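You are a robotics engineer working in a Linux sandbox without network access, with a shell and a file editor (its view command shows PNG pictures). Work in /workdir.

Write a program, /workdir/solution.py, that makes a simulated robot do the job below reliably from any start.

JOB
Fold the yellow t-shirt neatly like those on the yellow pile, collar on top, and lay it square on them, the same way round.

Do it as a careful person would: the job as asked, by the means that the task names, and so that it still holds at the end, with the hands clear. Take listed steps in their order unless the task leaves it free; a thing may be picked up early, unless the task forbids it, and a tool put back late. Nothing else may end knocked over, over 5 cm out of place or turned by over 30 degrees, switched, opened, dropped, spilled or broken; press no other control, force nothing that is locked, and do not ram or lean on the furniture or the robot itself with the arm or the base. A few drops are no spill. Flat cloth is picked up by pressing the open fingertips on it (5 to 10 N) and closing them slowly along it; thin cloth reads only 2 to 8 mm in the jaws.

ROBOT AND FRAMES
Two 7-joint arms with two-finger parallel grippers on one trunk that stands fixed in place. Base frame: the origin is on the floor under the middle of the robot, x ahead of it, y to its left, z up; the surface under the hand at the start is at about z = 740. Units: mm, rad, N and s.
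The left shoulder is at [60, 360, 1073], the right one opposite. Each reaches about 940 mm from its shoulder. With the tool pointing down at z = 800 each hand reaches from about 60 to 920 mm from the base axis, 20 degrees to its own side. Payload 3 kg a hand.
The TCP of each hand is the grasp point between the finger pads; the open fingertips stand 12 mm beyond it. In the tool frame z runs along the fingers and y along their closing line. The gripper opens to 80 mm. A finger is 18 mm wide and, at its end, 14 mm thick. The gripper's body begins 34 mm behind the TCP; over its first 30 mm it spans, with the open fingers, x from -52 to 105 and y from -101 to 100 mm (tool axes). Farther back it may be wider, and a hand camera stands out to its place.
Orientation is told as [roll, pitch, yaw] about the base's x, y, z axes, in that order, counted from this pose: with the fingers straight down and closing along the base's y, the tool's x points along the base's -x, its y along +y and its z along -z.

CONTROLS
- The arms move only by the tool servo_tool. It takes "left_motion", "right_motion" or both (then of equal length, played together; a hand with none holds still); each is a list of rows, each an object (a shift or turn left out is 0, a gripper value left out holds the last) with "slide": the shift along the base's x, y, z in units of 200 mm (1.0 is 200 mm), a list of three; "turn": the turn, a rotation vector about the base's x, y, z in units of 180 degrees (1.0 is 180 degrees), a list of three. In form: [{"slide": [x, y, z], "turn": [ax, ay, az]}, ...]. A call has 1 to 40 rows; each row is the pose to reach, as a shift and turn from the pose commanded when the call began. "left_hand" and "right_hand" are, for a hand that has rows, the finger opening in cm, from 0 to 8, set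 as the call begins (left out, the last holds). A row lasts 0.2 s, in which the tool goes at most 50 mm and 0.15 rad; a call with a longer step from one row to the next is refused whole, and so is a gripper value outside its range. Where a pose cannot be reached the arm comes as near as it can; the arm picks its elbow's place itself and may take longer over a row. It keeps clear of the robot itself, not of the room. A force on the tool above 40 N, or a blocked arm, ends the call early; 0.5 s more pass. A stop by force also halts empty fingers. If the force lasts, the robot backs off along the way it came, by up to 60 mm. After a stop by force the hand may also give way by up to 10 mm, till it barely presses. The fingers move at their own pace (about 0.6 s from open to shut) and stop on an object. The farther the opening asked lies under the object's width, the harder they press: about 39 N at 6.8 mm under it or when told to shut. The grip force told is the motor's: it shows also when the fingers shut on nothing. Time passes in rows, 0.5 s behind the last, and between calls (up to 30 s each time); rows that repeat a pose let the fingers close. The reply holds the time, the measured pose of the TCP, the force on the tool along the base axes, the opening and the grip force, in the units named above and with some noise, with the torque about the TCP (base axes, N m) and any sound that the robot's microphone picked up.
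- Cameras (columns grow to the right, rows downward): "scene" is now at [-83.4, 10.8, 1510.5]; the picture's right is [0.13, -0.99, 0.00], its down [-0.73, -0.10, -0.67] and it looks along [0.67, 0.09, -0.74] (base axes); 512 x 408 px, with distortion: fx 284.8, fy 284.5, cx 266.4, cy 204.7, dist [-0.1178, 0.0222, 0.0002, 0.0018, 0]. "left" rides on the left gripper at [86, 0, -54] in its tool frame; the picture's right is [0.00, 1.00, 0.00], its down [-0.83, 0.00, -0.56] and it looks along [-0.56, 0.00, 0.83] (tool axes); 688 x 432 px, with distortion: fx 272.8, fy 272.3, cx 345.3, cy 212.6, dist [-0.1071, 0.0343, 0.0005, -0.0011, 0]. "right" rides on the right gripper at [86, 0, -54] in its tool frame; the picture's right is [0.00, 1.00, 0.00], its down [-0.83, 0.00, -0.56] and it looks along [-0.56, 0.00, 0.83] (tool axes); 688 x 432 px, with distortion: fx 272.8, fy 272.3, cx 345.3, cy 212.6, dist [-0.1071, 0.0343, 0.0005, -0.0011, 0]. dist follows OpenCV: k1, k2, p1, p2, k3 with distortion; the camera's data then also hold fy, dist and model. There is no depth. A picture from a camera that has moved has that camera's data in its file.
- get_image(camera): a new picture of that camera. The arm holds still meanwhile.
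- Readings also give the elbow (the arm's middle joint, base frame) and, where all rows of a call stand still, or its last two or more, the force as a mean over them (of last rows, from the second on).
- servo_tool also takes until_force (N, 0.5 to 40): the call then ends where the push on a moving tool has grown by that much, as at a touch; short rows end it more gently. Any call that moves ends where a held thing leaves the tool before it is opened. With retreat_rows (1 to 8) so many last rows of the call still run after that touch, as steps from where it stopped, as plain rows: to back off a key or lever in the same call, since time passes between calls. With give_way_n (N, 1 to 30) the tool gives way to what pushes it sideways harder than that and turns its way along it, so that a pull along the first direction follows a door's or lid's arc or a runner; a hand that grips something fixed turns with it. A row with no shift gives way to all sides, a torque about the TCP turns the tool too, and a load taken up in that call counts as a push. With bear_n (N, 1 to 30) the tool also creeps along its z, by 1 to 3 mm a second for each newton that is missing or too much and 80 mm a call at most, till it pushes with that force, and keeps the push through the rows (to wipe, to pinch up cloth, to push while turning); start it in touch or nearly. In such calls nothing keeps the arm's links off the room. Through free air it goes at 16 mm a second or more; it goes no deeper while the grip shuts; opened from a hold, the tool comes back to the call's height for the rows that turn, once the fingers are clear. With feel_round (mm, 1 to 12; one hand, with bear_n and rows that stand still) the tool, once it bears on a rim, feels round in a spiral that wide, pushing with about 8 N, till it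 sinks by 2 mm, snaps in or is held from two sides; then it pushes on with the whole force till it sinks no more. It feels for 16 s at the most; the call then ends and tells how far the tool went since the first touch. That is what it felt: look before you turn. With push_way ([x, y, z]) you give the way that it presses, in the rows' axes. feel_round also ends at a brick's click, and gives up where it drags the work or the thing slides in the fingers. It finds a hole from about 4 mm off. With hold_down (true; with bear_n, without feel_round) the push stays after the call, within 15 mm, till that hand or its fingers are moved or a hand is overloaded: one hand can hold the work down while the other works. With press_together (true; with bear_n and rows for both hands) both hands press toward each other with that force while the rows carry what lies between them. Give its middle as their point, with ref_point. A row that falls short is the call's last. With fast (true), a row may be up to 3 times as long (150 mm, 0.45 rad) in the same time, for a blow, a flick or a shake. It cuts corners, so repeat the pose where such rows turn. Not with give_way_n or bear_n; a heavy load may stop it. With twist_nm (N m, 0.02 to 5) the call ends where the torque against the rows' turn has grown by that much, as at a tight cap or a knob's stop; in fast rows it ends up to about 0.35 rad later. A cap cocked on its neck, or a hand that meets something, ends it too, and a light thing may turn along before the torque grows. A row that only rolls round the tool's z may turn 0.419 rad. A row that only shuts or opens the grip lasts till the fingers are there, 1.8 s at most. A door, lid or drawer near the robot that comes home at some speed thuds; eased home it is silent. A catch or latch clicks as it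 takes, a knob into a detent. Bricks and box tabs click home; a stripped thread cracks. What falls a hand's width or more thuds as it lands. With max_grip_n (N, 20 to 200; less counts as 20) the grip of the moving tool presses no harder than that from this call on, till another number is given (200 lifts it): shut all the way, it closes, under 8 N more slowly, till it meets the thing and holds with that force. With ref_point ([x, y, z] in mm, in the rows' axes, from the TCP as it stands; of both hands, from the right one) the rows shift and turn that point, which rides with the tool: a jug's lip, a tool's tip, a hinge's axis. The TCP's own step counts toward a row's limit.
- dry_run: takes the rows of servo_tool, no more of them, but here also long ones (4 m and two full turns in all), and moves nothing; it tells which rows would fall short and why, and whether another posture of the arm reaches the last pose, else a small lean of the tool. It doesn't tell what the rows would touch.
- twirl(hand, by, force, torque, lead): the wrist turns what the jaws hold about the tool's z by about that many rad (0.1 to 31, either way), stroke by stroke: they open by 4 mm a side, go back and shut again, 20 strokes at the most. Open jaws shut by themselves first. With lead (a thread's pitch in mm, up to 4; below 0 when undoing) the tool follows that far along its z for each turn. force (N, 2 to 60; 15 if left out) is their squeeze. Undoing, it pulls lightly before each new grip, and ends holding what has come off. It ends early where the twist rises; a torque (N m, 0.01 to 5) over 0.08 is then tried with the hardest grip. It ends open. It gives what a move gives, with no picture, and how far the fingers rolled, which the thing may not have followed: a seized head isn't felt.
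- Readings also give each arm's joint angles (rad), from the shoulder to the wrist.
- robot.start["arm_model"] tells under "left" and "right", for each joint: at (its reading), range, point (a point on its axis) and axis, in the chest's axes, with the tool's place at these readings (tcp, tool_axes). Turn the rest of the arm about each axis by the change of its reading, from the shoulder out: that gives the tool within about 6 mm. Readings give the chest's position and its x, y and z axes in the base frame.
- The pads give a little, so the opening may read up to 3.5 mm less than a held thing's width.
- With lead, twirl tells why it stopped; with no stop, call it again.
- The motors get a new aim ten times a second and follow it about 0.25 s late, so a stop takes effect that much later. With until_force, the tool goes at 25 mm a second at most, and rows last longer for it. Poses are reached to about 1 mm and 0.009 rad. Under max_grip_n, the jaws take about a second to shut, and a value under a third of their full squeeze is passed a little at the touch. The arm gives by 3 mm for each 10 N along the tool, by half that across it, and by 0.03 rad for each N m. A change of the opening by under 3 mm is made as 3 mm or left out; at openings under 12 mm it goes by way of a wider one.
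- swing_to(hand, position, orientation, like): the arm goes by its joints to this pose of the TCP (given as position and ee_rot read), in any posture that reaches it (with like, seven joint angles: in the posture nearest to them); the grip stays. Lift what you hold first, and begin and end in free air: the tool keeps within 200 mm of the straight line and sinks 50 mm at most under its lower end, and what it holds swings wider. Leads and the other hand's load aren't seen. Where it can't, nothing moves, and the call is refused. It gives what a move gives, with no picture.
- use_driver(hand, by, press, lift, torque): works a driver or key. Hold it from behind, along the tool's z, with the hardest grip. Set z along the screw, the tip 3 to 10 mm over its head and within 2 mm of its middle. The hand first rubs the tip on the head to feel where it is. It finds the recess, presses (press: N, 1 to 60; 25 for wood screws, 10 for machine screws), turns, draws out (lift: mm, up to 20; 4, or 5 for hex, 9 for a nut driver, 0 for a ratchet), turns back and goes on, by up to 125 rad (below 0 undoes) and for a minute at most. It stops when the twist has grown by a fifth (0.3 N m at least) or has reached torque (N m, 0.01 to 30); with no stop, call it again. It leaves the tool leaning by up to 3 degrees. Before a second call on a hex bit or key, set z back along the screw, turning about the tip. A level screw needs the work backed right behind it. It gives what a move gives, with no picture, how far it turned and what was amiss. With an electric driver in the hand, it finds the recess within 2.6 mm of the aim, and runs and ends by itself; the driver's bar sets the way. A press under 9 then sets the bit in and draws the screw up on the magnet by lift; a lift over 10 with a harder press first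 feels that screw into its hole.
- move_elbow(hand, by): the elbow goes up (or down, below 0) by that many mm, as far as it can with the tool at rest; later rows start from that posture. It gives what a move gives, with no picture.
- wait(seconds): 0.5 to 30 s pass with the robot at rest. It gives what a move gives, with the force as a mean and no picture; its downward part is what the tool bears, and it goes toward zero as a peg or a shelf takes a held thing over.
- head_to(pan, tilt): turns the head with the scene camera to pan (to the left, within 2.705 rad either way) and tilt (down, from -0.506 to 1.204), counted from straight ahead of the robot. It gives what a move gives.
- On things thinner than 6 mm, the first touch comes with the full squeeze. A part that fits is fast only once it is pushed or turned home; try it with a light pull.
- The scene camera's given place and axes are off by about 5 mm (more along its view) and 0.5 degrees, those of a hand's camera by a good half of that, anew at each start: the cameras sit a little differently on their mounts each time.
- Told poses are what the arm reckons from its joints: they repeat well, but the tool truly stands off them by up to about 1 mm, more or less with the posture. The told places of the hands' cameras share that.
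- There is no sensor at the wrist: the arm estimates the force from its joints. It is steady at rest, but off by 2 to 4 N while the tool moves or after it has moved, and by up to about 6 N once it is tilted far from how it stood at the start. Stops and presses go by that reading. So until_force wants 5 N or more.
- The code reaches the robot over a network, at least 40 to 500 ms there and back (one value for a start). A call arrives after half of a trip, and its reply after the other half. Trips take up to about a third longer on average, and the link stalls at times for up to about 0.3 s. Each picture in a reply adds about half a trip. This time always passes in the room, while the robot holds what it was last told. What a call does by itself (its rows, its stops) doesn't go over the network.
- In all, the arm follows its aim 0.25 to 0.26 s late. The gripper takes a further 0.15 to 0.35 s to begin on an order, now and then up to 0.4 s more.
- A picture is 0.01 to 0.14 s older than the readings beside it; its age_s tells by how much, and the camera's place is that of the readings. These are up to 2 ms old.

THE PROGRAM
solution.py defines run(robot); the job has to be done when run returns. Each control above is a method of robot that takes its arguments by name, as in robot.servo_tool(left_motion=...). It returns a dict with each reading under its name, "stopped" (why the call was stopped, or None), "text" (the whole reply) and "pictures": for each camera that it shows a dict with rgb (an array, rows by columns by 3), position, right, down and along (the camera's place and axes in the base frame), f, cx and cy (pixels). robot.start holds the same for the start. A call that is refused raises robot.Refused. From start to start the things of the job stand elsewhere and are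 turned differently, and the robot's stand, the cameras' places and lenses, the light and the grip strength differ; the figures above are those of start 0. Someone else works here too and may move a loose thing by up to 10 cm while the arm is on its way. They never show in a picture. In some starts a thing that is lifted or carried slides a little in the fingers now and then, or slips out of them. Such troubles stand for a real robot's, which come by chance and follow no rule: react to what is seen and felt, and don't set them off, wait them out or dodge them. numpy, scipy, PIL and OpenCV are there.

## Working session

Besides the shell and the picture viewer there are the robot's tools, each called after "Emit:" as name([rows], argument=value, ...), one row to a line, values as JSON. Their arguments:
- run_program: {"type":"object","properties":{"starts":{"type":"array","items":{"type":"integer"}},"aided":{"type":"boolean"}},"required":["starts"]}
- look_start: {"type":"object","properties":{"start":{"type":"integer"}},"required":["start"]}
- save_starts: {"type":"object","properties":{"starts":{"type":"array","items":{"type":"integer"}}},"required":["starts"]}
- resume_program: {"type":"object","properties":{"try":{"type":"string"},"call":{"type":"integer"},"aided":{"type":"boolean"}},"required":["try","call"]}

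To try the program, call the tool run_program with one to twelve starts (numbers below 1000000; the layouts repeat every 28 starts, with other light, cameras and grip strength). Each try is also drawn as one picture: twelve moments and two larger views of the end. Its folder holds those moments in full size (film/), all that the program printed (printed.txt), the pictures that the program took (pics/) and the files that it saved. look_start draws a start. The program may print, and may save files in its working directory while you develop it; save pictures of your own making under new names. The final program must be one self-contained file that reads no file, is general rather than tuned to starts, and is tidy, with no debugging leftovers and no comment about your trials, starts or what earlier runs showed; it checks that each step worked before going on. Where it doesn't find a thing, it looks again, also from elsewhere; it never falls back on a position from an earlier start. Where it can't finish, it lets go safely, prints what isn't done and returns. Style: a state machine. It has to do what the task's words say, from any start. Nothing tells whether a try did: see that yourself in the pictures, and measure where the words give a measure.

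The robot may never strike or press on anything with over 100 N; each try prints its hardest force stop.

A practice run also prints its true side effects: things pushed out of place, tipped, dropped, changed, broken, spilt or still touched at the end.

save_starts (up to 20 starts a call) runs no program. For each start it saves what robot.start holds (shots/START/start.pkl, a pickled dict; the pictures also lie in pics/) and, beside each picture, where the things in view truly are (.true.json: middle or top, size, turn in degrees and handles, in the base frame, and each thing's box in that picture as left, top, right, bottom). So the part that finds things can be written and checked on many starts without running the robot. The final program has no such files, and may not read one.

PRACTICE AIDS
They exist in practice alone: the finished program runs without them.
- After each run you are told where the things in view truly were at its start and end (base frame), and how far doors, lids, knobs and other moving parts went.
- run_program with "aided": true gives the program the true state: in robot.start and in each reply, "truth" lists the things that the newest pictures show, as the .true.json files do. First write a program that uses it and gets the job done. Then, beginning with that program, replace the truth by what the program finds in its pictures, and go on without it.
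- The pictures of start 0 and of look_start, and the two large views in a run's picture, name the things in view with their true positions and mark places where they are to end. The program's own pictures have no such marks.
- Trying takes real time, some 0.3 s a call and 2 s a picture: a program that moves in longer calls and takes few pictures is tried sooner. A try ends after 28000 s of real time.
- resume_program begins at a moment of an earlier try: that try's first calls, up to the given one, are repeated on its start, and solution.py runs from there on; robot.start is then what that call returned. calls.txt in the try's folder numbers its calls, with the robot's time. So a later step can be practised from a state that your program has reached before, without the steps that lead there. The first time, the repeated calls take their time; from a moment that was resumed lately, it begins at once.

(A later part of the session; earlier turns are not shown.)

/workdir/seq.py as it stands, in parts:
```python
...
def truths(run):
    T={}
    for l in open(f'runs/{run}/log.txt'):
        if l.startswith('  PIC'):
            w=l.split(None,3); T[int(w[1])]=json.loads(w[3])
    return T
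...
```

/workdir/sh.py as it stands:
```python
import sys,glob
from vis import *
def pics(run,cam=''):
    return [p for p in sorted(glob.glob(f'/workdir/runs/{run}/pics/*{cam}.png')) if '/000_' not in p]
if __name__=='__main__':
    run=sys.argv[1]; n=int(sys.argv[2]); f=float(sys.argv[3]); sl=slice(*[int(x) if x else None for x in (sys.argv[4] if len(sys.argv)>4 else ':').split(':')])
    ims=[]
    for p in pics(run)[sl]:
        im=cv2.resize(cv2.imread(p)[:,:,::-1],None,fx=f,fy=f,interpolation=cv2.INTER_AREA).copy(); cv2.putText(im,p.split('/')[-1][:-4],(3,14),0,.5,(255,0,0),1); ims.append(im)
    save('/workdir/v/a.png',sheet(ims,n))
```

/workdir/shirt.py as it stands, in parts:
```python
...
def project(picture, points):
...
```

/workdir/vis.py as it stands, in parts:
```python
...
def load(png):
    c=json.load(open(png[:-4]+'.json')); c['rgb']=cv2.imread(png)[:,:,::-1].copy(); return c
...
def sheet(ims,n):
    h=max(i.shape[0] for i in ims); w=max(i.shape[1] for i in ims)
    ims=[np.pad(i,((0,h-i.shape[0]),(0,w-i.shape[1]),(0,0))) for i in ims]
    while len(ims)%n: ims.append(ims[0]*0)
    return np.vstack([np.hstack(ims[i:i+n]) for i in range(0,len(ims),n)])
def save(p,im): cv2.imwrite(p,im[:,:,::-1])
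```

View /workdir/v/a.png

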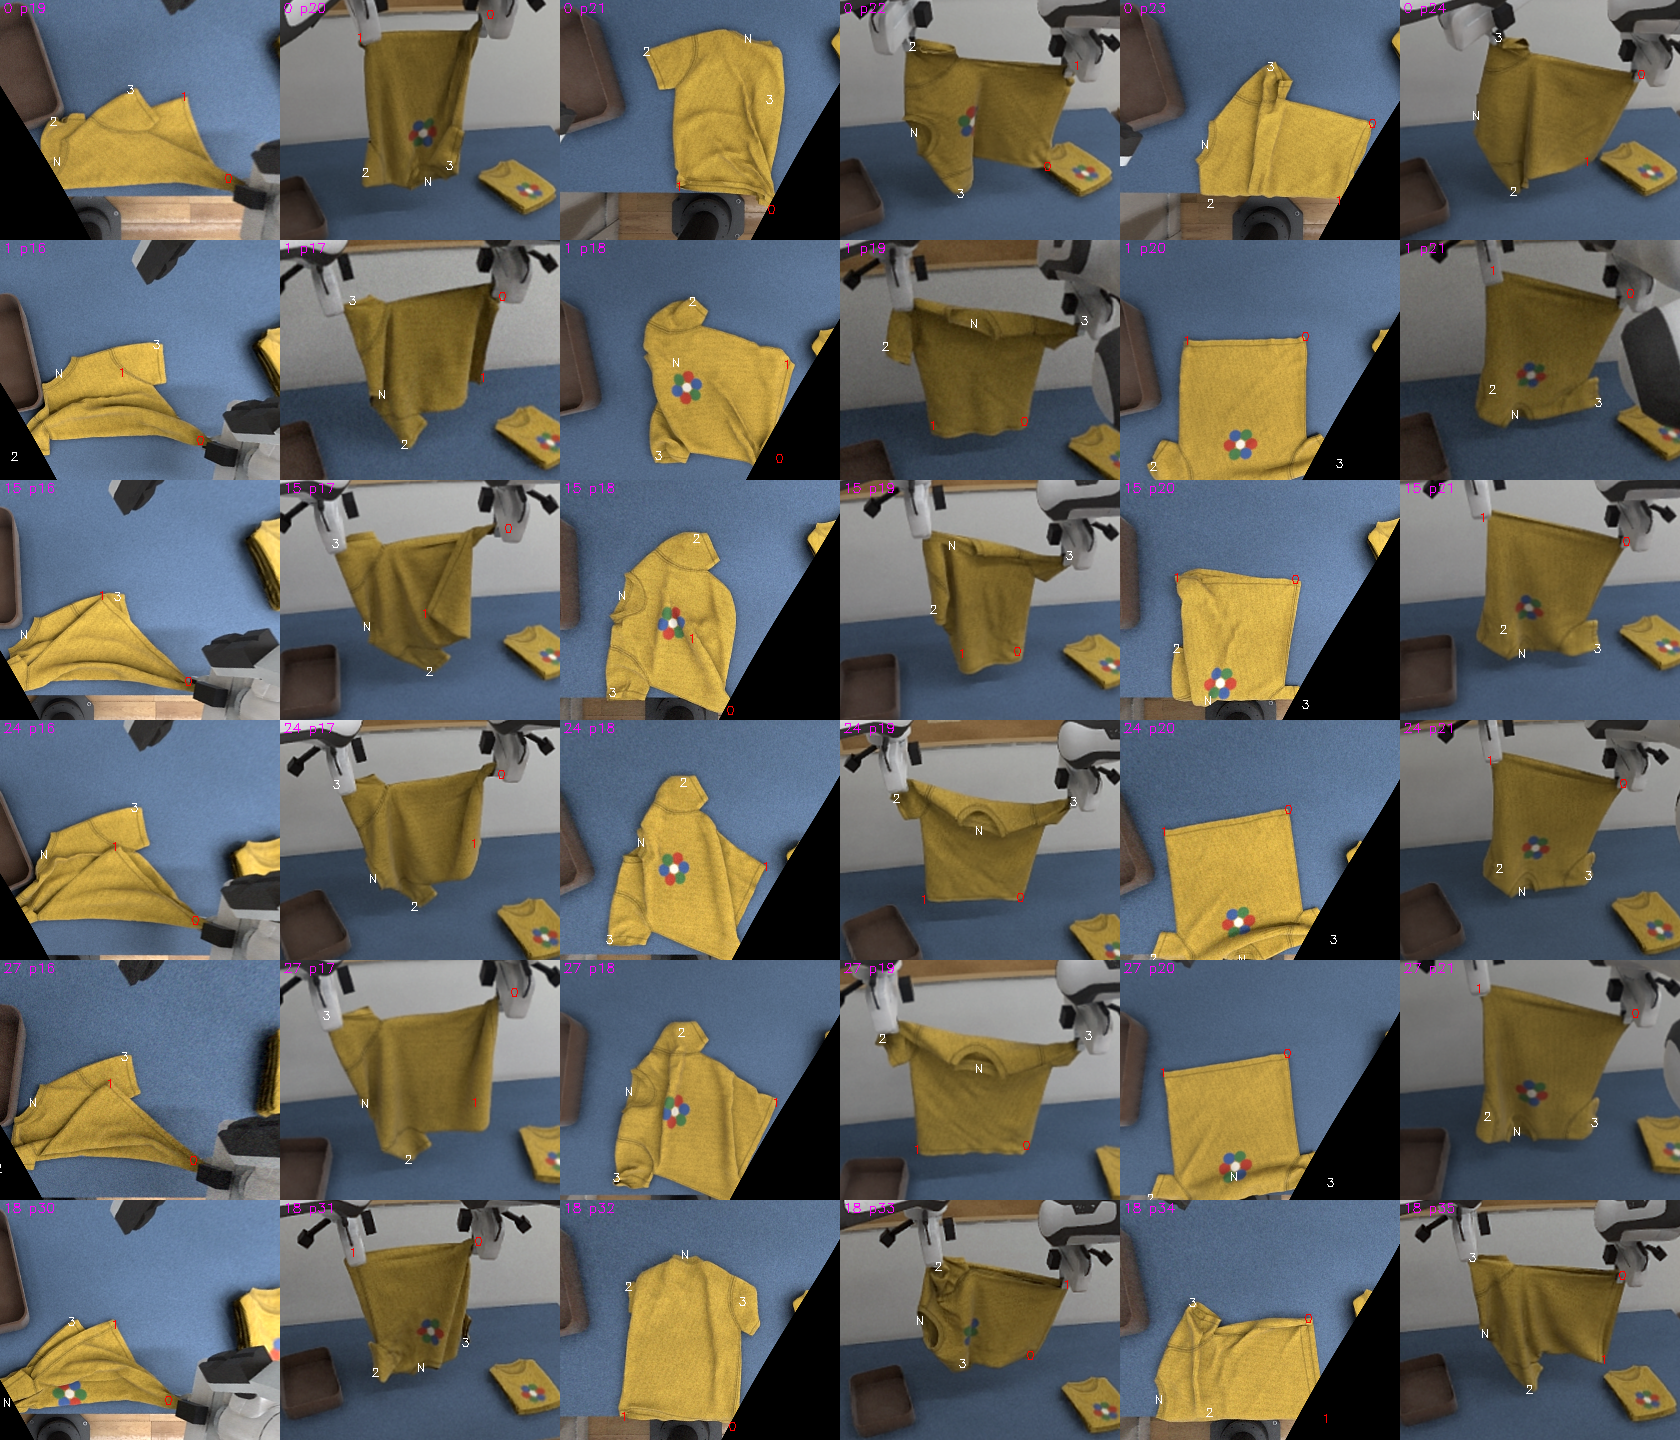

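```bash
cd /workdir && cat > t1.py <<'EOF'
from seq import *
for st in (0,1,15,18,24,27):
    run=f'008_start{st}'; ps=pics(run)
    for i,T in truths(run).items():
        t=[x for x in T if x['name']=='yellow t-shirt']
        if t and 'scene' not in ps[i] and t[0]['lies_open']>.72:
            t=t[0]; C=np.array(t['own_corners']); N=np.array(t['neck']); n=np.linalg.norm
            print(st,i,t['lies_open'],'hem %.0f span %.0f len %.0f sides %.0f %.0f'%(n(C[0]-C[1]),n(C[2]-C[3]),n(N-C[:2].mean(0)),n(C[0]-C[3]),n(C[1]-C[2])))
def aligned(run,i,s=.9):
    t=[x for x in truths(run)[i] if x['name']=='yellow t-shirt'][0]; C=np.array(t['own_corners'])[:,:2]; N=np.array(t['neck'])[:2]
    o=C[:2].mean(0); v=(N-o)/np.linalg.norm(N-o); u=np.array([v[1],-v[0]])
    V,U=np.meshgrid(np.arange(440,-30,-s),np.arange(-280,280,s),indexing='ij'); Pw=o+V[...,None]*v+U[...,None]*u
    cam=load(pics(run)[i]); uv=project(cam,np.dstack([Pw,np.full(V.shape,744.)])).astype(np.float32)
    im=cv2.remap(cam['rgb'],uv[...,0],uv[...,1],cv2.INTER_CUBIC)
    for a in range(0,441,50):
        for b in range(-250,251,50): cv2.drawMarker(im,(int((b+280)/s),int((440-a)/s)),(255,255,255),0,8 if b==0 else 4)
    return im
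save('v/a.png',sheet([aligned('008_start0',21),aligned('008_start18',32),aligned('008_start0',27)],3))
EOF
python3 t1.py
```

```text
0 21 0.74 hem 239 span 330 len 402 sides 274 349
0 25 0.77 hem 283 span 389 len 395 sides 337 289
0 29 0.74 hem 269 span 382 len 394 sides 339 285
1 18 0.75 hem 237 span 395 len 296 sides 302 285
1 20 0.89 hem 296 span 465 len 376 sides 329 327
1 22 0.95 hem 298 span 413 len 401 sides 330 339
1 24 0.79 hem 273 span 394 len 357 sides 279 250
1 26 0.82 hem 265 span 323 len 369 sides 294 302
15 22 0.75 hem 290 span 307 len 382 sides 321 298
15 26 0.77 hem 297 span 382 len 384 sides 340 294
18 32 0.8 hem 273 span 286 len 418 sides 314 327
18 34 0.73 hem 258 span 322 len 406 sides 292 320
18 36 0.73 hem 241 span 412 len 363 sides 289 311
24 18 0.76 hem 255 span 433 len 341 sides 346 296
24 20 0.84 hem 316 span 454 len 350 sides 344 323
24 22 0.91 hem 301 span 413 len 402 sides 329 326
24 24 0.81 hem 245 span 369 len 375 sides 338 283
24 26 0.86 hem 246 span 393 len 398 sides 289 304
27 18 0.8 hem 269 span 399 len 370 sides 338 294
27 20 0.79 hem 312 span 456 len 285 sides 339 322
27 22 0.83 hem 305 span 383 len 402 sides 348 261
27 24 0.78 hem 274 span 282 len 368 sides 263 285
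27 26 0.78 hem 277 span 388 len 392 sides 295 297
27 28 0.81 hem 225 span 338 len 372 sides 308 247
```

View /workdir/v/a.png

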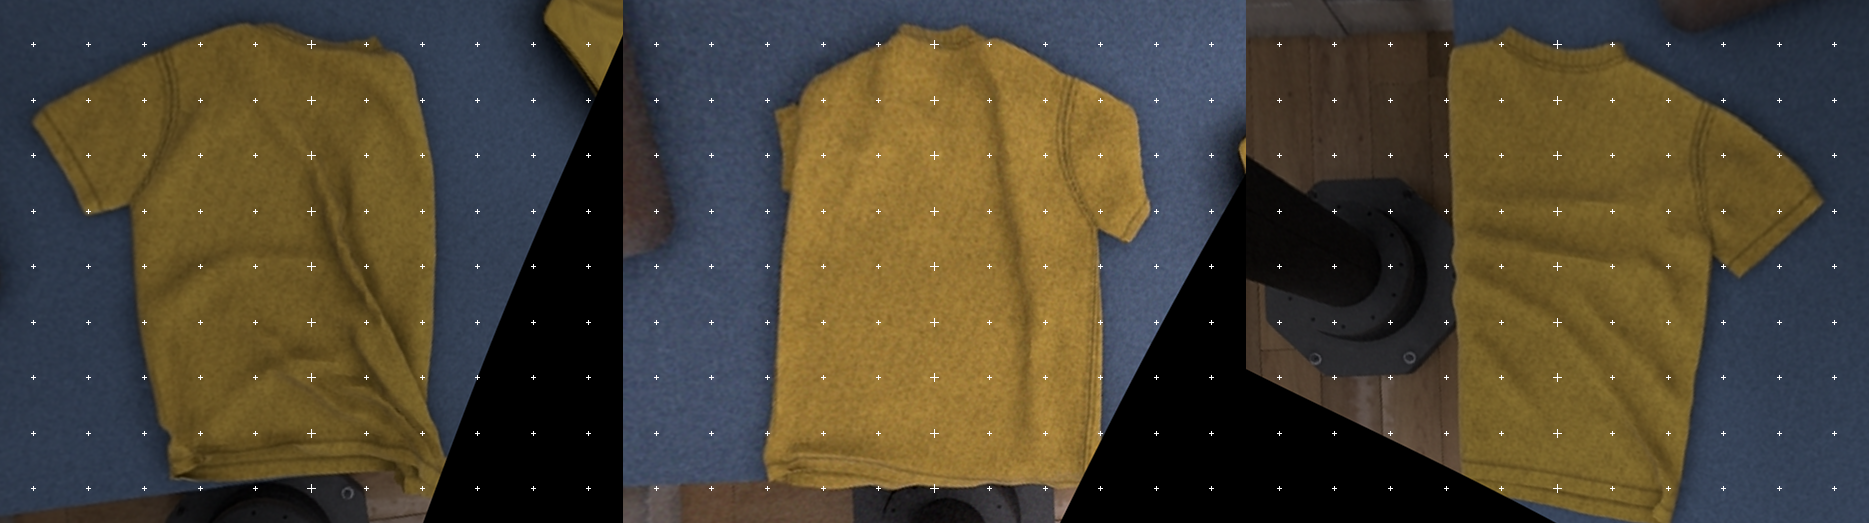

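```bash
cd /workdir; ls; wc -l *.py; cat shirt.py
```

```text
__pycache__
brief.py
dev.py
dview.py
kin.py
lay.py
lib0.py
mock.py
pics
runs
seq.py
sh.py
shirt.py
shots
solution.py
start0
sv.py
t1.py
v
vis.py
   19 brief.py
   29 dev.py
   21 dview.py
   47 kin.py
   27 lay.py
  101 lib0.py
   77 mock.py
   33 seq.py
   10 sh.py
  803 shirt.py
    6 solution.py
   11 sv.py
   18 t1.py
   32 vis.py
 1234 total
"""Fold the yellow t-shirt from the basket and lay it on the yellow pile."""
import cv2
import numpy as np
from scipy import ndimage
from scipy.optimize import least_squares
from scipy.spatial.transform import Rotation

HANDS = ("left", "right")
OTHER = {"left": "right", "right": "left"}
SIDE = {"left": 1, "right": -1}
DOWN = np.diag([-1.0, 1.0, -1.0])

TABLE = 740.0
RIM = TABLE + 60
PILE_TOP = TABLE + 40

OUTLINE = np.array([[0, 0], [157, 0], [155, 250], [200, 240], [245, 330], [140, 385], [60, 405], [0, 395]], float)
HEM, CUFF = OUTLINE[1], OUTLINE[4]
LENGTH = OUTLINE[:, 1].max()

CELL = 2.0
ORIGIN = np.array([100.0, -1000.0])
GRID = ORIGIN + CELL * np.stack(np.meshgrid(np.arange(520), np.arange(800), indexing="ij"), -1)

P = dict(regrasps=4, shake=0, apex_back=35, opening=40, depth=10, fold_cuff=86, fold_hem=73, bend=10,
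         half_open=50, half_depth=12, half_across=0, carry_open=56, carry_depth=14, stop=None)


def note(*words):
    pass


class Setback(Exception):
    """A step did not work."""


# ---------------------------------------------------------------- geometry

def unit(v):
    v = np.asarray(v, float)
    return v / np.linalg.norm(v)


def perp(v):
    return np.array([-v[1], v[0]])


def heading(v):
    return np.degrees(np.arctan2(v[1], v[0]))


def toward(degrees):
    return np.array([np.cos(np.radians(degrees)), np.sin(np.radians(degrees))])


def wrap(degrees, period=360):
    return (degrees + period / 2) % period - period / 2


def at(xy, z):
    return np.array([xy[0], xy[1], z], float)


def attitude(yaw, pitch=0.0):
    return Rotation.from_euler("xyz", [0, pitch, yaw], degrees=True)


def shoulder(hand):
    return np.array([60.0, 360.0 * SIDE[hand], 1073.0])


def azimuth(hand, point):
    return heading(np.asarray(point[:2]) - shoulder(hand)[:2])


def extension(hand, point, turn):
    """Distance from the shoulder to the wrist that this pose of the tool needs."""
    along = turn.apply(DOWN[:, 2])
    arm = np.asarray(point) - 207 * along - shoulder(hand)
    return np.linalg.norm(arm - 88 * unit(arm - along * (arm @ along)))


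def reaching(hand, point, yaw, least=0):
    """Pose with this yaw, leaning away from the shoulder as far as the reach asks for."""
    axis = at(-perp(toward(azimuth(hand, point))), 0)
    for lean in range(least, 71, 2):
        turn = Rotation.from_rotvec(axis * np.radians(lean)) * attitude(yaw)
        if extension(hand, point, turn) < 695:
            break
    return np.asarray(point, float), turn


# ---------------------------------------------------------------- pictures

def project(picture, points):
    rel = np.asarray(points, float) - picture["position"]
    depth = rel @ np.asarray(picture["along"])
    x = rel @ np.asarray(picture["right"]) / np.maximum(depth, 1e-3)
    y = rel @ np.asarray(picture["down"]) / np.maximum(depth, 1e-3)
    k1, k2, p1, p2, k3 = picture["dist"]
    r2 = x * x + y * y
    gain = 1 + r2 * (k1 + r2 * (k2 + r2 * k3))
    u = picture["f"] * (x * gain + 2 * p1 * x * y + p2 * (r2 + 2 * x * x)) + picture["cx"]
    v = picture["fy"] * (y * gain + p1 * (r2 + 2 * y * y) + 2 * p2 * x * y) + picture["cy"]
    hidden = (depth < 1) | (r2 > 4)
    return np.where(hidden, -1e3, u).astype(np.float32), np.where(hidden, -1e3, v).astype(np.float32)


def white_balance(rgb):
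    image = cv2.GaussianBlur(rgb, (0, 0), 1).astype(np.float32)
    light = image.max(2)
    grey = (image.min(2) > 0.8 * light) & (light > np.percentile(light, 60)) & (light < 245)
    if grey.sum() < 200:
        return np.ones(3, np.float32)
    return 1 / np.median(image[grey] / image[grey][:, 1:2], 0)


def colours(image):
    """Masks of the shirts' yellow, the red and green of their print, and the table's blue."""
    hue, sat, light = cv2.split(cv2.cvtColor(image, cv2.COLOR_RGB2HSV))
    lit = light > 0.05
    yellow = (hue > 35) & (hue < 64) & (sat > 0.45) & lit
    red = (np.abs(wrap(hue)) < 12) & (sat > 0.5) & lit
    green = (hue >= 64) & (hue < 160) & (sat > 0.35) & lit
    blue = (hue > 185) & (hue < 255) & (sat > 0.12)
    return yellow, red, green, blue


def disc(radius):
    size = 2 * int(round(radius / CELL)) + 1
    return cv2.getStructuringElement(cv2.MORPH_ELLIPSE, (size, size))


def morph(mask, operation, radius):
    return cv2.morphologyEx(mask.astype(np.uint8), operation, disc(radius)) > 0


def area(mask):
    return mask.sum() * CELL ** 2


def blobs(mask, least):
    labels, count = ndimage.label(mask)
    sizes = np.bincount(labels.ravel())[1:] * CELL ** 2
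    return [labels == i + 1 for i in np.argsort(-sizes) if sizes[i] >= least]


def filled(polygon):
    cells = np.round((np.asarray(polygon) - ORIGIN) / CELL * 8).astype(np.int32)[:, ::-1]
    return cv2.fillPoly(np.zeros(GRID.shape[:2], np.uint8), [cells], 1, shift=3) > 0


def convex(mask):
    return filled(cv2.convexHull(GRID[mask].astype(np.float32))[:, 0])


def distance_map(mask):
    """Signed distance to the mask's border, below zero inside."""
    def depth(m):
        return cv2.distanceTransform(m.astype(np.uint8), cv2.DIST_L2, 5)
    return CELL * np.where(mask, 0.5 - depth(mask), depth(~mask) - 0.5)


def value_at(field, points):
    cells = (np.asarray(points)[..., :2] - ORIGIN) / CELL
    return ndimage.map_coordinates(field, np.moveaxis(cells, -1, 0), order=1, mode="nearest")


class Shot:
    """One picture with its colours set right."""

    def __init__(self, picture, gain, on_hand):
        self.picture = picture
        self.image = cv2.GaussianBlur(picture["rgb"].astype(np.float32), (0, 0), 0.8) * gain / 255
        self.clear_rows = picture["cy"] + 0.36 * picture["fy"] if on_hand else self.image.shape[0]

    def shows_cloth(self, points):
        yellow, red, green, _ = colours(self.image)
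        u, v = project(self.picture, points)
        return ndimage.map_coordinates((yellow | red | green).astype(np.uint8), [v, u], order=0) > 0

    def plan(self, z):
        return Plan(self, z)


class Plan:
    """A picture redrawn from above, for things at one height."""

    def __init__(self, shot, z):
        u, v = project(shot.picture, np.dstack([GRID, np.full(GRID.shape[:2], z)]))
        self.seen = (u > 1) & (v > 1) & (u < shot.image.shape[1] - 2) & (v < shot.clear_rows - 2)
        self.image = cv2.remap(shot.image, u, v, cv2.INTER_LINEAR)
        yellow, red, green, blue = (m & self.seen for m in colours(self.image))
        near_yellow = morph(morph(yellow, cv2.MORPH_OPEN, 3), cv2.MORPH_DILATE, 30)
        self.red = morph(red & near_yellow, cv2.MORPH_OPEN, 4)
        cloth = morph(yellow | self.red | (green & near_yellow), cv2.MORPH_CLOSE, 2)
        self.cloth = morph(ndimage.binary_fill_holes(cloth), cv2.MORPH_OPEN, 3)
        self.table = morph(blue & ~self.cloth, cv2.MORPH_OPEN, 4)


class Frame:
    """Axes on the table: u across a garment, v from its hem or fold toward its collar."""

    def __init__(self, origin, angle):
        self.origin, self.angle = np.asarray(origin, float), angle
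        self.v = toward(angle)
        self.u = -perp(self.v)

    def world(self, local):
        return self.origin + np.asarray(local, float) @ np.array([self.u, self.v])

    def local(self, world):
        return (np.asarray(world)[..., :2] - self.origin) @ np.array([self.u, self.v]).T


class Block(Frame):
    """The rectangle of a folded garment; its origin is the middle of the end away from the collar."""

    def __init__(self, mask, angle):
        points = GRID[mask]
        super().__init__(points.mean(0), angle)
        for _ in range(4):
            u, v = self.local(points).T
            levels = np.linspace(*np.percentile(v, [15, 85]), 15)
            sides = np.array([[u[row].min(), u[row].max()] for row in np.abs(v - levels[:, None]) < 3])
            slope, middle = np.polyfit(levels, sides.mean(1), 1)
            super().__init__(self.world([middle, 0]), self.angle - np.degrees(np.arctan(slope)))
        u, v = self.local(points).T
        self.width = np.median(sides[:, 1] - sides[:, 0]) + CELL
        levels = np.linspace(-0.42, 0.42, 15) * self.width
        ends = np.array([[v[row].min(), v[row].max()] for row in np.abs(u - levels[:, None]) < 3 if row.any()])
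        first, last = np.median(ends[:, 0]), np.percentile(ends[:, 1], 80)
        self.length = last - first + CELL
        self.origin = self.world([0, first - CELL / 2])
        self.middle = self.world([0, self.length / 2])
        u, v = self.local(points).T
        beyond = np.maximum(np.abs(u) - self.width / 2, np.abs(v - self.length / 2) - self.length / 2)
        self.sticks_out = np.sort(beyond)[-10]
        self.fill = area(mask) / (self.width * self.length)
        self.mask = mask

    def __repr__(self):
        return "Block(%.0f,%.0f a%.1f %.0fx%.0f out%.0f fill%.2f)" % (
            *self.middle, self.angle, self.width, self.length, self.sticks_out, self.fill)


def border(polygon, spacing=10):
    parts = [np.linspace(a, b, int(np.linalg.norm(b - a) / spacing) + 1, endpoint=False)
             for a, b in zip(polygon[:-1], polygon[1:])]
    return np.vstack(parts)


class Spread(Frame):
    """The shirt's outline fitted to a mask; of its -u half only the part beyond `cut` counts."""

    def __init__(self, mask, guess, cut):
        field = distance_map(mask)
        half = border(OUTLINE)
        whole = np.vstack([half, half * [-1, 1]])
        whole = whole[whole[:, 0] > cut]
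        weight = np.where(np.abs(whole[:, 0]) > HEM[0] + 2, 0.3, 1.0)

        def misfit(pose):
            return weight * value_at(field, Frame(pose[:2], pose[2]).world(whole))

        fits = [least_squares(misfit, [*guess.origin, guess.angle + turn], loss="cauchy", f_scale=6,
                              diff_step=1e-3, max_nfev=30) for turn in (-8, 0, 8)]
        pose = min(fits, key=lambda fit: fit.cost).x
        super().__init__(pose[:2], pose[2])
        self.points = self.local(GRID[mask])
        counts = self.local(GRID)[..., 0] > cut
        model = filled(self.world(np.vstack([OUTLINE, OUTLINE[::-1] * [-1, 1]])))
        self.overlap = (model & mask & counts).sum() / ((model | mask) & counts).sum()
        self.error = value_at(field, self.world(whole))
        self.whole = whole
        self.mask = mask

    def corner(self, direction):
        reach = self.points @ unit(direction)
        return self.points[reach > reach.max() - 3].mean(0)

    def hem(self, side=1):
        return self.corner([side, -1])

    def cuff(self, side=1):
        return self.corner([0.85 * side, 0.5])


# ---------------------------------------------------------------- the arms

class Arms:
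    """Moves in the base frame, and what the hands hold."""

    def __init__(self, robot):
        self.robot, self.now = robot, robot.start
        self.holding = set()

    def position(self, hand):
        return np.array(self.now[hand + "_position"], float)

    def turn(self, hand):
        return Rotation.from_euler("xyz", self.now[hand + "_ee_rot"])

    def has_cloth(self, hand):
        return 0.8 < self.now[hand + "_finger_gap"] < 30

    def call(self, tool, **arguments):
        reply = getattr(self.robot, tool)(**arguments)
        if "left_position" in reply:
            self.now = reply
        return reply

    def rows(self, hand, start, end, count):
        """Poses from start to end; the turn about the vertical takes the way that the wrist allows."""
        def split(point, turn):
            x, y, z, w = turn.as_quat()
            centre = azimuth(hand, point) - 45 * SIDE[hand]
            yaw = centre + wrap(np.degrees(2 * np.arctan2(z, w)) - centre)
            return np.r_[point, (turn * attitude(yaw).inv()).as_rotvec(), np.radians(yaw)]

        a, b = split(*start), split(*end)
        if count is None:
            return np.linalg.norm(b[:3] - a[:3]), np.linalg.norm(b[3:] - a[3:])
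        return [(s[:3], Rotation.from_rotvec(s[3:6]) * attitude(np.degrees(s[6])))
                for s in np.linspace(a, b, count + 1)[1:]]

    def move(self, ways, step=45.0, grip=None, pause=0, rest=0, **options):
        """Take each hand along its list of poses; `pause` and `rest` are still rows before and after."""
        last = {h: (self.position(h), self.turn(h)) for h in ways}
        poses = {h: [last[h]] * pause for h in ways}
        for goals in zip(*ways.values()):
            goals = {h: (np.asarray(p, float), last[h][1] if q is None else q) for h, (p, q) in zip(ways, goals)}
            spans = np.array([self.rows(h, last[h], goals[h], None) for h in ways])
            count = max(1, int(np.ceil((spans / [step, 0.135]).max())))
            for h in ways:
                poses[h] += self.rows(h, last[h], goals[h], count)
            last = goals
        for h in ways:
            poses[h] += [last[h]] * rest
        for h, opening in (grip or {}).items():
            options[h + "_hand"] = opening / 10
            if opening > 0:
                self.holding.discard(h)
        for first in range(0, max(map(len, poses.values())), 40):
            for h in ways:
                point, back = self.position(h), self.turn(h).inv()
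                options[h + "_motion"] = [
                    {"slide": ((p - point) / 200).tolist(), "turn": ((q * back).as_rotvec() / np.pi).tolist()}
                    for p, q in poses[h][first:first + 40]]
            stopped = self.call("servo_tool", **options)["stopped"]
            lost = {h for h in self.holding if not self.has_cloth(h)}
            if lost:
                self.holding -= lost
                raise Setback("the cloth slipped out of the %s hand" % " and ".join(sorted(lost)))
            if stopped and "until_force" in options:
                return
            if stopped:
                raise Setback("a move was stopped: %s" % stopped)

    def stay(self, hands, rows=1, **options):
        self.move({h: [] for h in hands}, rest=rows, **options)

    def close(self, hands, **options):
        """Shut these hands; tell whether each has cloth."""
        self.stay(hands, grip={h: 0 for h in hands}, **options)
        self.holding |= {h for h in hands if self.has_cloth(h)}
        return self.holding >= set(hands)


# ---------------------------------------------------------------- the job

def sideways(hand, pitch=-75):
    return attitude(-75 * SIDE[hand], pitch)


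class Job:
    def __init__(self, robot):
        self.arms = Arms(robot)
        self.gain = {name: white_balance(p["rgb"]) for name, p in robot.start["pictures"].items()}

    # ---- seeing

    def shot(self, camera):
        picture = self.arms.call("get_image", camera=camera)["pictures"][camera]
< truncated lines 421-555 >
...if not arms.close([hand]):
                raise Setback("the grip in the basket caught nothing")
        else:
            hand = "right"
            self.pinch({hand: (self.heap, 45)}, 60, thickness=16)
        arms.move({hand: [reaching(hand, at(self.heap, 1150), 0 if hand == "left" else 45, least=10)]}, step=48)
        return self.shake_out

    def lowest_point(self, holder):
        """Let the free hand face the hanging shirt's lower end and find it with two cameras."""
        arms, hand = self.arms, OTHER[holder]
        top = arms.position(holder)
        scene = self.shot("scene")
        sheet = np.array([[top[0], top[1] + dy, z] for dy in range(-120, 121, 5) for z in range(930, int(top[2]), 5)])
        sheet = sheet[scene.shows_cloth(sheet)]
        if len(sheet) < 100:
            raise Setback("nothing hangs from the hand")
        low = np.sort(sheet[:, 2])[3]
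        ahead = sideways(hand).apply(DOWN[:, 2])
        arms.move({hand: [(at(top, low) - 250 * ahead, sideways(hand))]}, step=48, grip={hand: 80})
        steps = np.arange(-150, 150, 5.0)
        cloud = np.stack(np.meshgrid(top[0] + steps, top[1] + steps, low + np.arange(-80, 100, 5.0)), -1).reshape(-1, 3)
        for camera in (hand, "scene"):
            cloud = cloud[self.shot(camera).shows_cloth(cloud)]
        if len(cloud) < 50:
            raise Setback("the lower end of the shirt was not found")
        low = np.sort(cloud[:, 2])[5]
        return at(np.median(cloud[cloud[:, 2] < low + 14], 0), low + 18), ahead

    def shake_out(self):
        """Pass the shirt from hand to hand by its lowest point till it hangs between two far corners."""
        arms = self.arms
        holder = min(arms.holding)
        x, y = 550, -60
        arms.call("head_to", pan=-0.1, tilt=0.5)
        done = 0
        for _ in range(9):
            hand = OTHER[holder]
            arms.move({holder: [((x, y, 1490), sideways(holder, -50))],
                       hand: [((480, y + SIDE[hand] * 380, 1200), sideways(hand))]},
                      step=48, grip={hand: 80}, pause=4 if hand in arms.holding else 0, rest=2)
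            tip, ahead = self.lowest_point(holder)
            arms.move({hand: [(tip - 100 * ahead, None), (tip + 5 * ahead, None)]})
            if not arms.close([hand]):
                arms.move({hand: [(tip - 200 * ahead, None)]}, grip={hand: 80}, pause=3)
                continue
            done += 1
            self.span = np.linalg.norm(tip - arms.position(holder))
            note("regrasp", done, hand, "length %.0f" % self.span)
            if done >= P["regrasps"] and self.span > 350:
                return self.find_hem
            arms.move({h: [((x, y + SIDE[h] * 0.4 * self.span, 1330), sideways(h, -45))] for h in HANDS}, step=48)
            holder = hand
        raise Setback("the shirt would not hang free")

    def find_hem(self):
        """Lay the shirt down as a triangle; its tip is the second corner of the hem."""
        arms, half = self.arms, self.span / 2
        y = max(self.left_limit + 50 - half, self.middle)
        x = self.near + 30 if self.near > 370 else 400
        ways = {}
        for h in HANDS:
            own, yaw = y + SIDE[h] * half, -80 * SIDE[h]
            ways[h] = [((560, y + SIDE[h] * 0.9 * half, 1250), sideways(h, -40)),
                       reaching(h, (x + 270, own, 1080), yaw, least=20)]
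        arms.move(ways, rest=2)
        arms.move({h: [reaching(h, (x + dx, y + SIDE[h] * half, z), -85 * SIDE[h], least=6)
                       for dx, z in ((230, 1010), (40, 830), (0, 795))] for h in HANDS}, step=35)
        arms.call("head_to", pan=-0.15, tilt=0.8)
        points = GRID[self.shirt_in(self.shot("scene").plan(TABLE + 8))]
        far = points[points[:, 0] > points[:, 0].max() - 45]
        keeper = "left" if far[:, 1].mean() > y else "right"
        hand = OTHER[keeper]
        note("hem hand", keeper, "apex at %.2f" % ((far[:, 1].mean() - y) / half))
        self.let_go([hand], 60)
        shot = self.look(hand, (x + 110, y + SIDE[hand] * 40), 400, -60 * SIDE[hand])
        mask = self.shirt_in(shot.plan(TABLE + 8))
        held = arms.position(keeper)[:2]
        points = GRID[mask] - held
        lateral = points[:, 1] * SIDE[hand]
        distance = np.linalg.norm(points, axis=1)
        angle = np.degrees(np.arctan2(points[:, 0], lateral))
        edge = angle[(distance > 150) & (distance < 300)].max()
        on_edge = (distance > 100) & (distance < 310) & (distance * np.radians(edge - angle) < 22)
        corner = points[on_edge][distance[on_edge].argmax()]
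        along = unit(corner)
        outward = perp(along) * -SIDE[hand]
        spot = held + corner - P["apex_back"] * along
        band = np.abs((GRID[mask] - spot) @ along) < 8
        spot = spot + outward * (((GRID[mask][band] - spot) @ outward).max() - 6)
        note("corner", (held + corner).round(), "spot", spot.round())
        preferred = azimuth(hand, spot) - 45 * SIDE[hand]
        self.pinch({hand: (spot, preferred + wrap(heading(outward) - 90 - preferred, 180))}, 36, thickness=8)
        return self.spread

    def spread(self):
        """Let the shirt hang from its hem and draw it onto the table."""
        arms = self.arms
        half = np.linalg.norm((arms.position("left") - arms.position("right"))[:2]) / 2 - 5
        y = max(self.middle, self.left_limit - 250)
        arms.move({h: [(arms.position(h) + [0, 0, 90], None),
                       reaching(h, (600, y + SIDE[h] * half, 1230), -85 * SIDE[h], least=15)] for h in HANDS})
        half = self.tighten(340) / 2 - 4
        if P["shake"]:
            arms.move({h: [((600 + dx, y + SIDE[h] * half, 1230 + dz), None) for dx, dz in
                           ((0, 0), (60, 60), (-40, -20), (60, 60), (-40, -20), (0, 0))] for h in HANDS},
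                      step=140, fast=True, rest=3)
        self.shot("scene")
        x = max(self.near + 25, 360)
        arms.move({h: [reaching(h, (x + 410, y + SIDE[h] * half, 1190), -85 * SIDE[h], least=15)] for h in HANDS},
                  rest=2)
        arms.move({h: [reaching(h, (x + dx, y + SIDE[h] * half, z), -85 * SIDE[h], least=8)
                       for dx, z in ((390, 1130), (40, 790), (0, 768))] for h in HANDS}, step=35)
        self.let_go(HANDS)
        shot = self.look("right", (x + 200, y), 480, 60)
        plan = shot.plan(TABLE + 6)
        mask = self.shirt_in(plan)
        self.shirt = Spread(mask, Frame((x - 15, y), 0), -300)
        self.face_up = area(plan.red & mask) > 300
        note("spread overlap %.2f area %.0f face_up %d" % (self.shirt.overlap, area(mask), self.face_up))
        if self.shirt.overlap < 0.6:
            raise Setback("the shirt did not open")
        self.side, self.neat = -1, False
        return self.turn_over

    def take_side(self, side):
        """Pinch a cuff with the left hand and the hem's corner below it with the right."""
        shirt = self.shirt
        cuff, hem = shirt.cuff(side), shirt.hem(side)
        note("cuff", cuff.round(), "hem", hem.round())
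        spots = {"left": cuff - (P["depth"] + 6) * unit([side, 0.3]), "right": hem + [-P["depth"] * side, 16]}
        square = {h: shirt.angle - 90 - 90 * SIDE[h] for h in HANDS}
        yaws = self.pinch({h: (shirt.world(spots[h]), square[h]) for h in HANDS}, P["opening"])
        return spots, {h: yaws[h] - square[h] for h in HANDS}

    def turn_over(self):
        """Lift the shirt by one side and draw it toward the robot; face down, fold that side in at once."""
        arms, shirt, side = self.arms, self.shirt, self.side
        spots, skew = self.take_side(side)
        flips = side > 0
        if flips:
            skew = {h: -skew[h] for h in HANDS}
        yaw = {h: -90 * SIDE[h] + skew[h] for h in HANDS}
        span = np.linalg.norm((arms.position("left") - arms.position("right"))[:2]) - 6
        out = {h: abs(spots[h][0]) - P["opening"] / 2 for h in HANDS}
        if not self.neat:
            out = {"left": CUFF[0] - 45, "right": HEM[0] - 30}
        lead = out["left"] - out["right"]
        hem_y = self.collar - LENGTH + 16

        def pose(hand, x, z, least=0):
            y = hem_y + (np.sqrt(span ** 2 - lead ** 2) if hand == "left" else 0)
            return reaching(hand, (x, y, z), yaw[hand], least)

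        hang = {h: TABLE + CUFF[0] + out[h] for h in HANDS}
        rise = {h: [reaching(h, arms.position(h) + at(-side * 40 * shirt.u, 110),
                             shirt.angle - 90 - 90 * SIDE[h] + (-skew[h] if flips else skew[h]))] for h in HANDS}
        arms.move({h: rise[h] + [pose(h, 640, hang[h] + 60, 10)] for h in HANDS})
        span = self.tighten(400) - 8
        self.shot("scene")
        arms.move({h: [pose(h, self.crease + 400, hang[h] + 30, 10)] for h in HANDS}, rest=3)
        axis = self.crease + P["fold_cuff"]
        arms.move({h: [pose(h, self.crease + 380, hang[h] - 15, 10), pose(h, axis - out[h] + 30, TABLE + 50),
                       pose(h, axis - out[h], TABLE + 28)] for h in HANDS}, step=35)
        self.face_up = self.face_up != flips
        self.folded = self.neat and not self.face_up
        if self.folded:
            fold = {"left": P["fold_cuff"], "right": P["fold_hem"]}
            hinges = {h: np.array([axis - fold[h], arms.position(h)[1]]) for h in HANDS}
            ends = {h: at(hinges[h] + [out[h] - fold[h] - P["bend"], 0], TABLE + 26) for h in HANDS}
            self.swing_over(hinges, ends, {h: (yaw[h], yaw[h] - 2 * skew[h]) for h in HANDS})
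        self.let_go(HANDS)
        self.guess = Frame((axis, self.collar - LENGTH), 90)
        return self.inspect

    def inspect(self):
        shot = self.look("right", self.guess.world([60, LENGTH / 2]), 460, 60)
        plan = shot.plan(TABLE + 6)
        mask = self.shirt_in(plan)
        self.shirt = shirt = Spread(mask, self.guess, -55)
        self.face_up = area(plan.red & mask) > 300
        off = [np.linalg.norm(shirt.cuff() - CUFF), np.linalg.norm(shirt.hem() - HEM)]
        note("inspect overlap %.2f face_up %d folded %d angle %.1f origin %s off %s worst %.0f %.0f" % (
            shirt.overlap, self.face_up, self.folded, shirt.angle, shirt.origin.round(), np.round(off),
            shirt.error.min(), shirt.error.max()))
        if shirt.overlap < 0.6:
            raise Setback("the shirt does not lie open")
        self.neat = shirt.overlap > 0.82 and off[0] < 55 and off[1] < 35
        self.side = 1
        if self.folded and self.neat and not self.face_up:
            return self.fold_far_side
        return self.turn_over

    def fold_far_side(self):
        arms, shirt = self.arms, self.shirt
        u, v = shirt.points.T
        levels = np.arange(40, 341, 20)
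        slope, first = np.polyfit(levels, [u[np.abs(v - level) < 4].min() for level in levels], 1)
        note("near fold at hem %.0f at collar %.0f" % (first, first + slope * LENGTH))
        spots, skew = self.take_side(1)
        hinges, ends, yaws = {}, {}, {}
        for h, fold in (("left", P["fold_cuff"]), ("right", P["fold_hem"])):
            level = spots[h][1]
            line = fold + 0.7 * (first + slope * level + fold + 3)
            flap = spots[h][0] - P["opening"] / 2 - line
            hinges[h] = shirt.world([line, level])
            ends[h] = at(shirt.world([line - flap + P["bend"], level]), TABLE + 30)
            square = shirt.angle - 90 - 90 * SIDE[h]
            yaws[h] = (square + skew[h], square - skew[h])
        self.swing_over(hinges, ends, yaws)
        self.let_go(HANDS)
        shot = self.look("right", shirt.world([0, LENGTH / 2]), 400, 0)
        self.strip = Block(self.shirt_in(shot.plan(TABLE + 10)), shirt.angle)
        note("strip", self.strip)
        return self.fold_in_half

    def fold_in_half(self):
        strip = self.strip
        if P["half_across"]:
            spot, yaw, grip = strip.world([0, 14]), strip.angle, 14
        else:
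            spot, yaw, grip = strip.world([0, P["half_depth"]]), strip.angle - 90, P["half_depth"] + P["half_open"] / 2
        yaw = self.pinch({"right": (spot, yaw)}, P["half_open"], thickness=10)["right"]
        end = at(strip.world([0, strip.length - 15 - grip]), TABLE + 38)
        self.swing_over({"right": strip.middle}, {"right": end}, {"right": (yaw, yaw)})
        self.let_go(["right"], 44)
        shot = self.look("right", strip.world([0, 0.75 * strip.length]), 360, 0)
        self.packet = Block(self.shirt_in(shot.plan(TABLE + 16)), strip.angle)
        note("packet", self.packet)
        return self.stack

    def stack(self):
        arms, packet, hand = self.arms, self.packet, "right"
        self.pile = pile = self.measure_pile(self.look(hand, self.pile.middle, 400, 0), self.pile.middle)
        note("pile", pile)
        spot = packet.world([0, P["carry_depth"]])
        yaw = self.pinch({hand: (spot, packet.angle - 90)}, P["carry_open"], thickness=22)[hand]
        hang = packet.length - P["carry_depth"]
        arms.move({hand: [reaching(hand, at(packet.world([0, along * hang]), TABLE + 15 + up * hang), yaw)
                          for along, up in ((0.15, 0.35), (0.4, 0.75), (0.75, 1.0), (0.8, 1.4))]}, step=30)
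        self.shot("scene")
        yaw += wrap(pile.angle - (packet.angle - 180))

        def pose(along, z, least=0):
            return reaching(hand, at(pile.world([0, along]), z), yaw, least)

        arms.move({hand: [pose(pile.length + 25, PILE_TOP + hang + 45, 10)]}, step=30, rest=4)
        self.shot("scene")
        arms.move({hand: [pose(pile.length + 15, PILE_TOP + hang - 5, 10), pose(55, PILE_TOP + 60),
                          pose(P["carry_depth"], PILE_TOP + 28)]}, step=20, rest=1)
        self.shot("scene")
        self.let_go([hand], 56)
        shot = self.look(hand, pile.middle, 400, 0)
        plan = shot.plan(PILE_TOP + 12)
        note("result", Block(min(blobs(plan.cloth, 20000), key=lambda m: np.linalg.norm(GRID[m].mean(0) - pile.middle)), pile.angle))
        return None

    def recover(self):
        arms = self.arms
        if arms.holding:
            if len(arms.holding) == 2:
                self.let_go(["left"], 60)
            holder = min(arms.holding)
            arms.move({h: [(at(arms.position(h), max(arms.position(h)[2], 1100)), None)] for h in HANDS})
            return self.shake_out
        self.let_go(HANDS, 60)
        shot = self.look("right", (580, self.middle), 520, 0)
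        mask = self.shirt_in(shot.plan(TABLE + 15))
        points = GRID[distance_map(mask) < -22]
        self.heap = points[np.argmin(np.linalg.norm(points - (560, self.middle - 300), axis=1))]
        return self.pick_up


def run(robot):
    job = Job(robot)
    state = job.survey
    while state and job.arms.now["time"] < P.get("limit", 330):
        note("STATE", state.__name__)
        try:
            state = state()
        except Setback as trouble:
            note("SETBACK", trouble)
            state = job.recover
        if state and state.__name__ == P["stop"]:
            break
```

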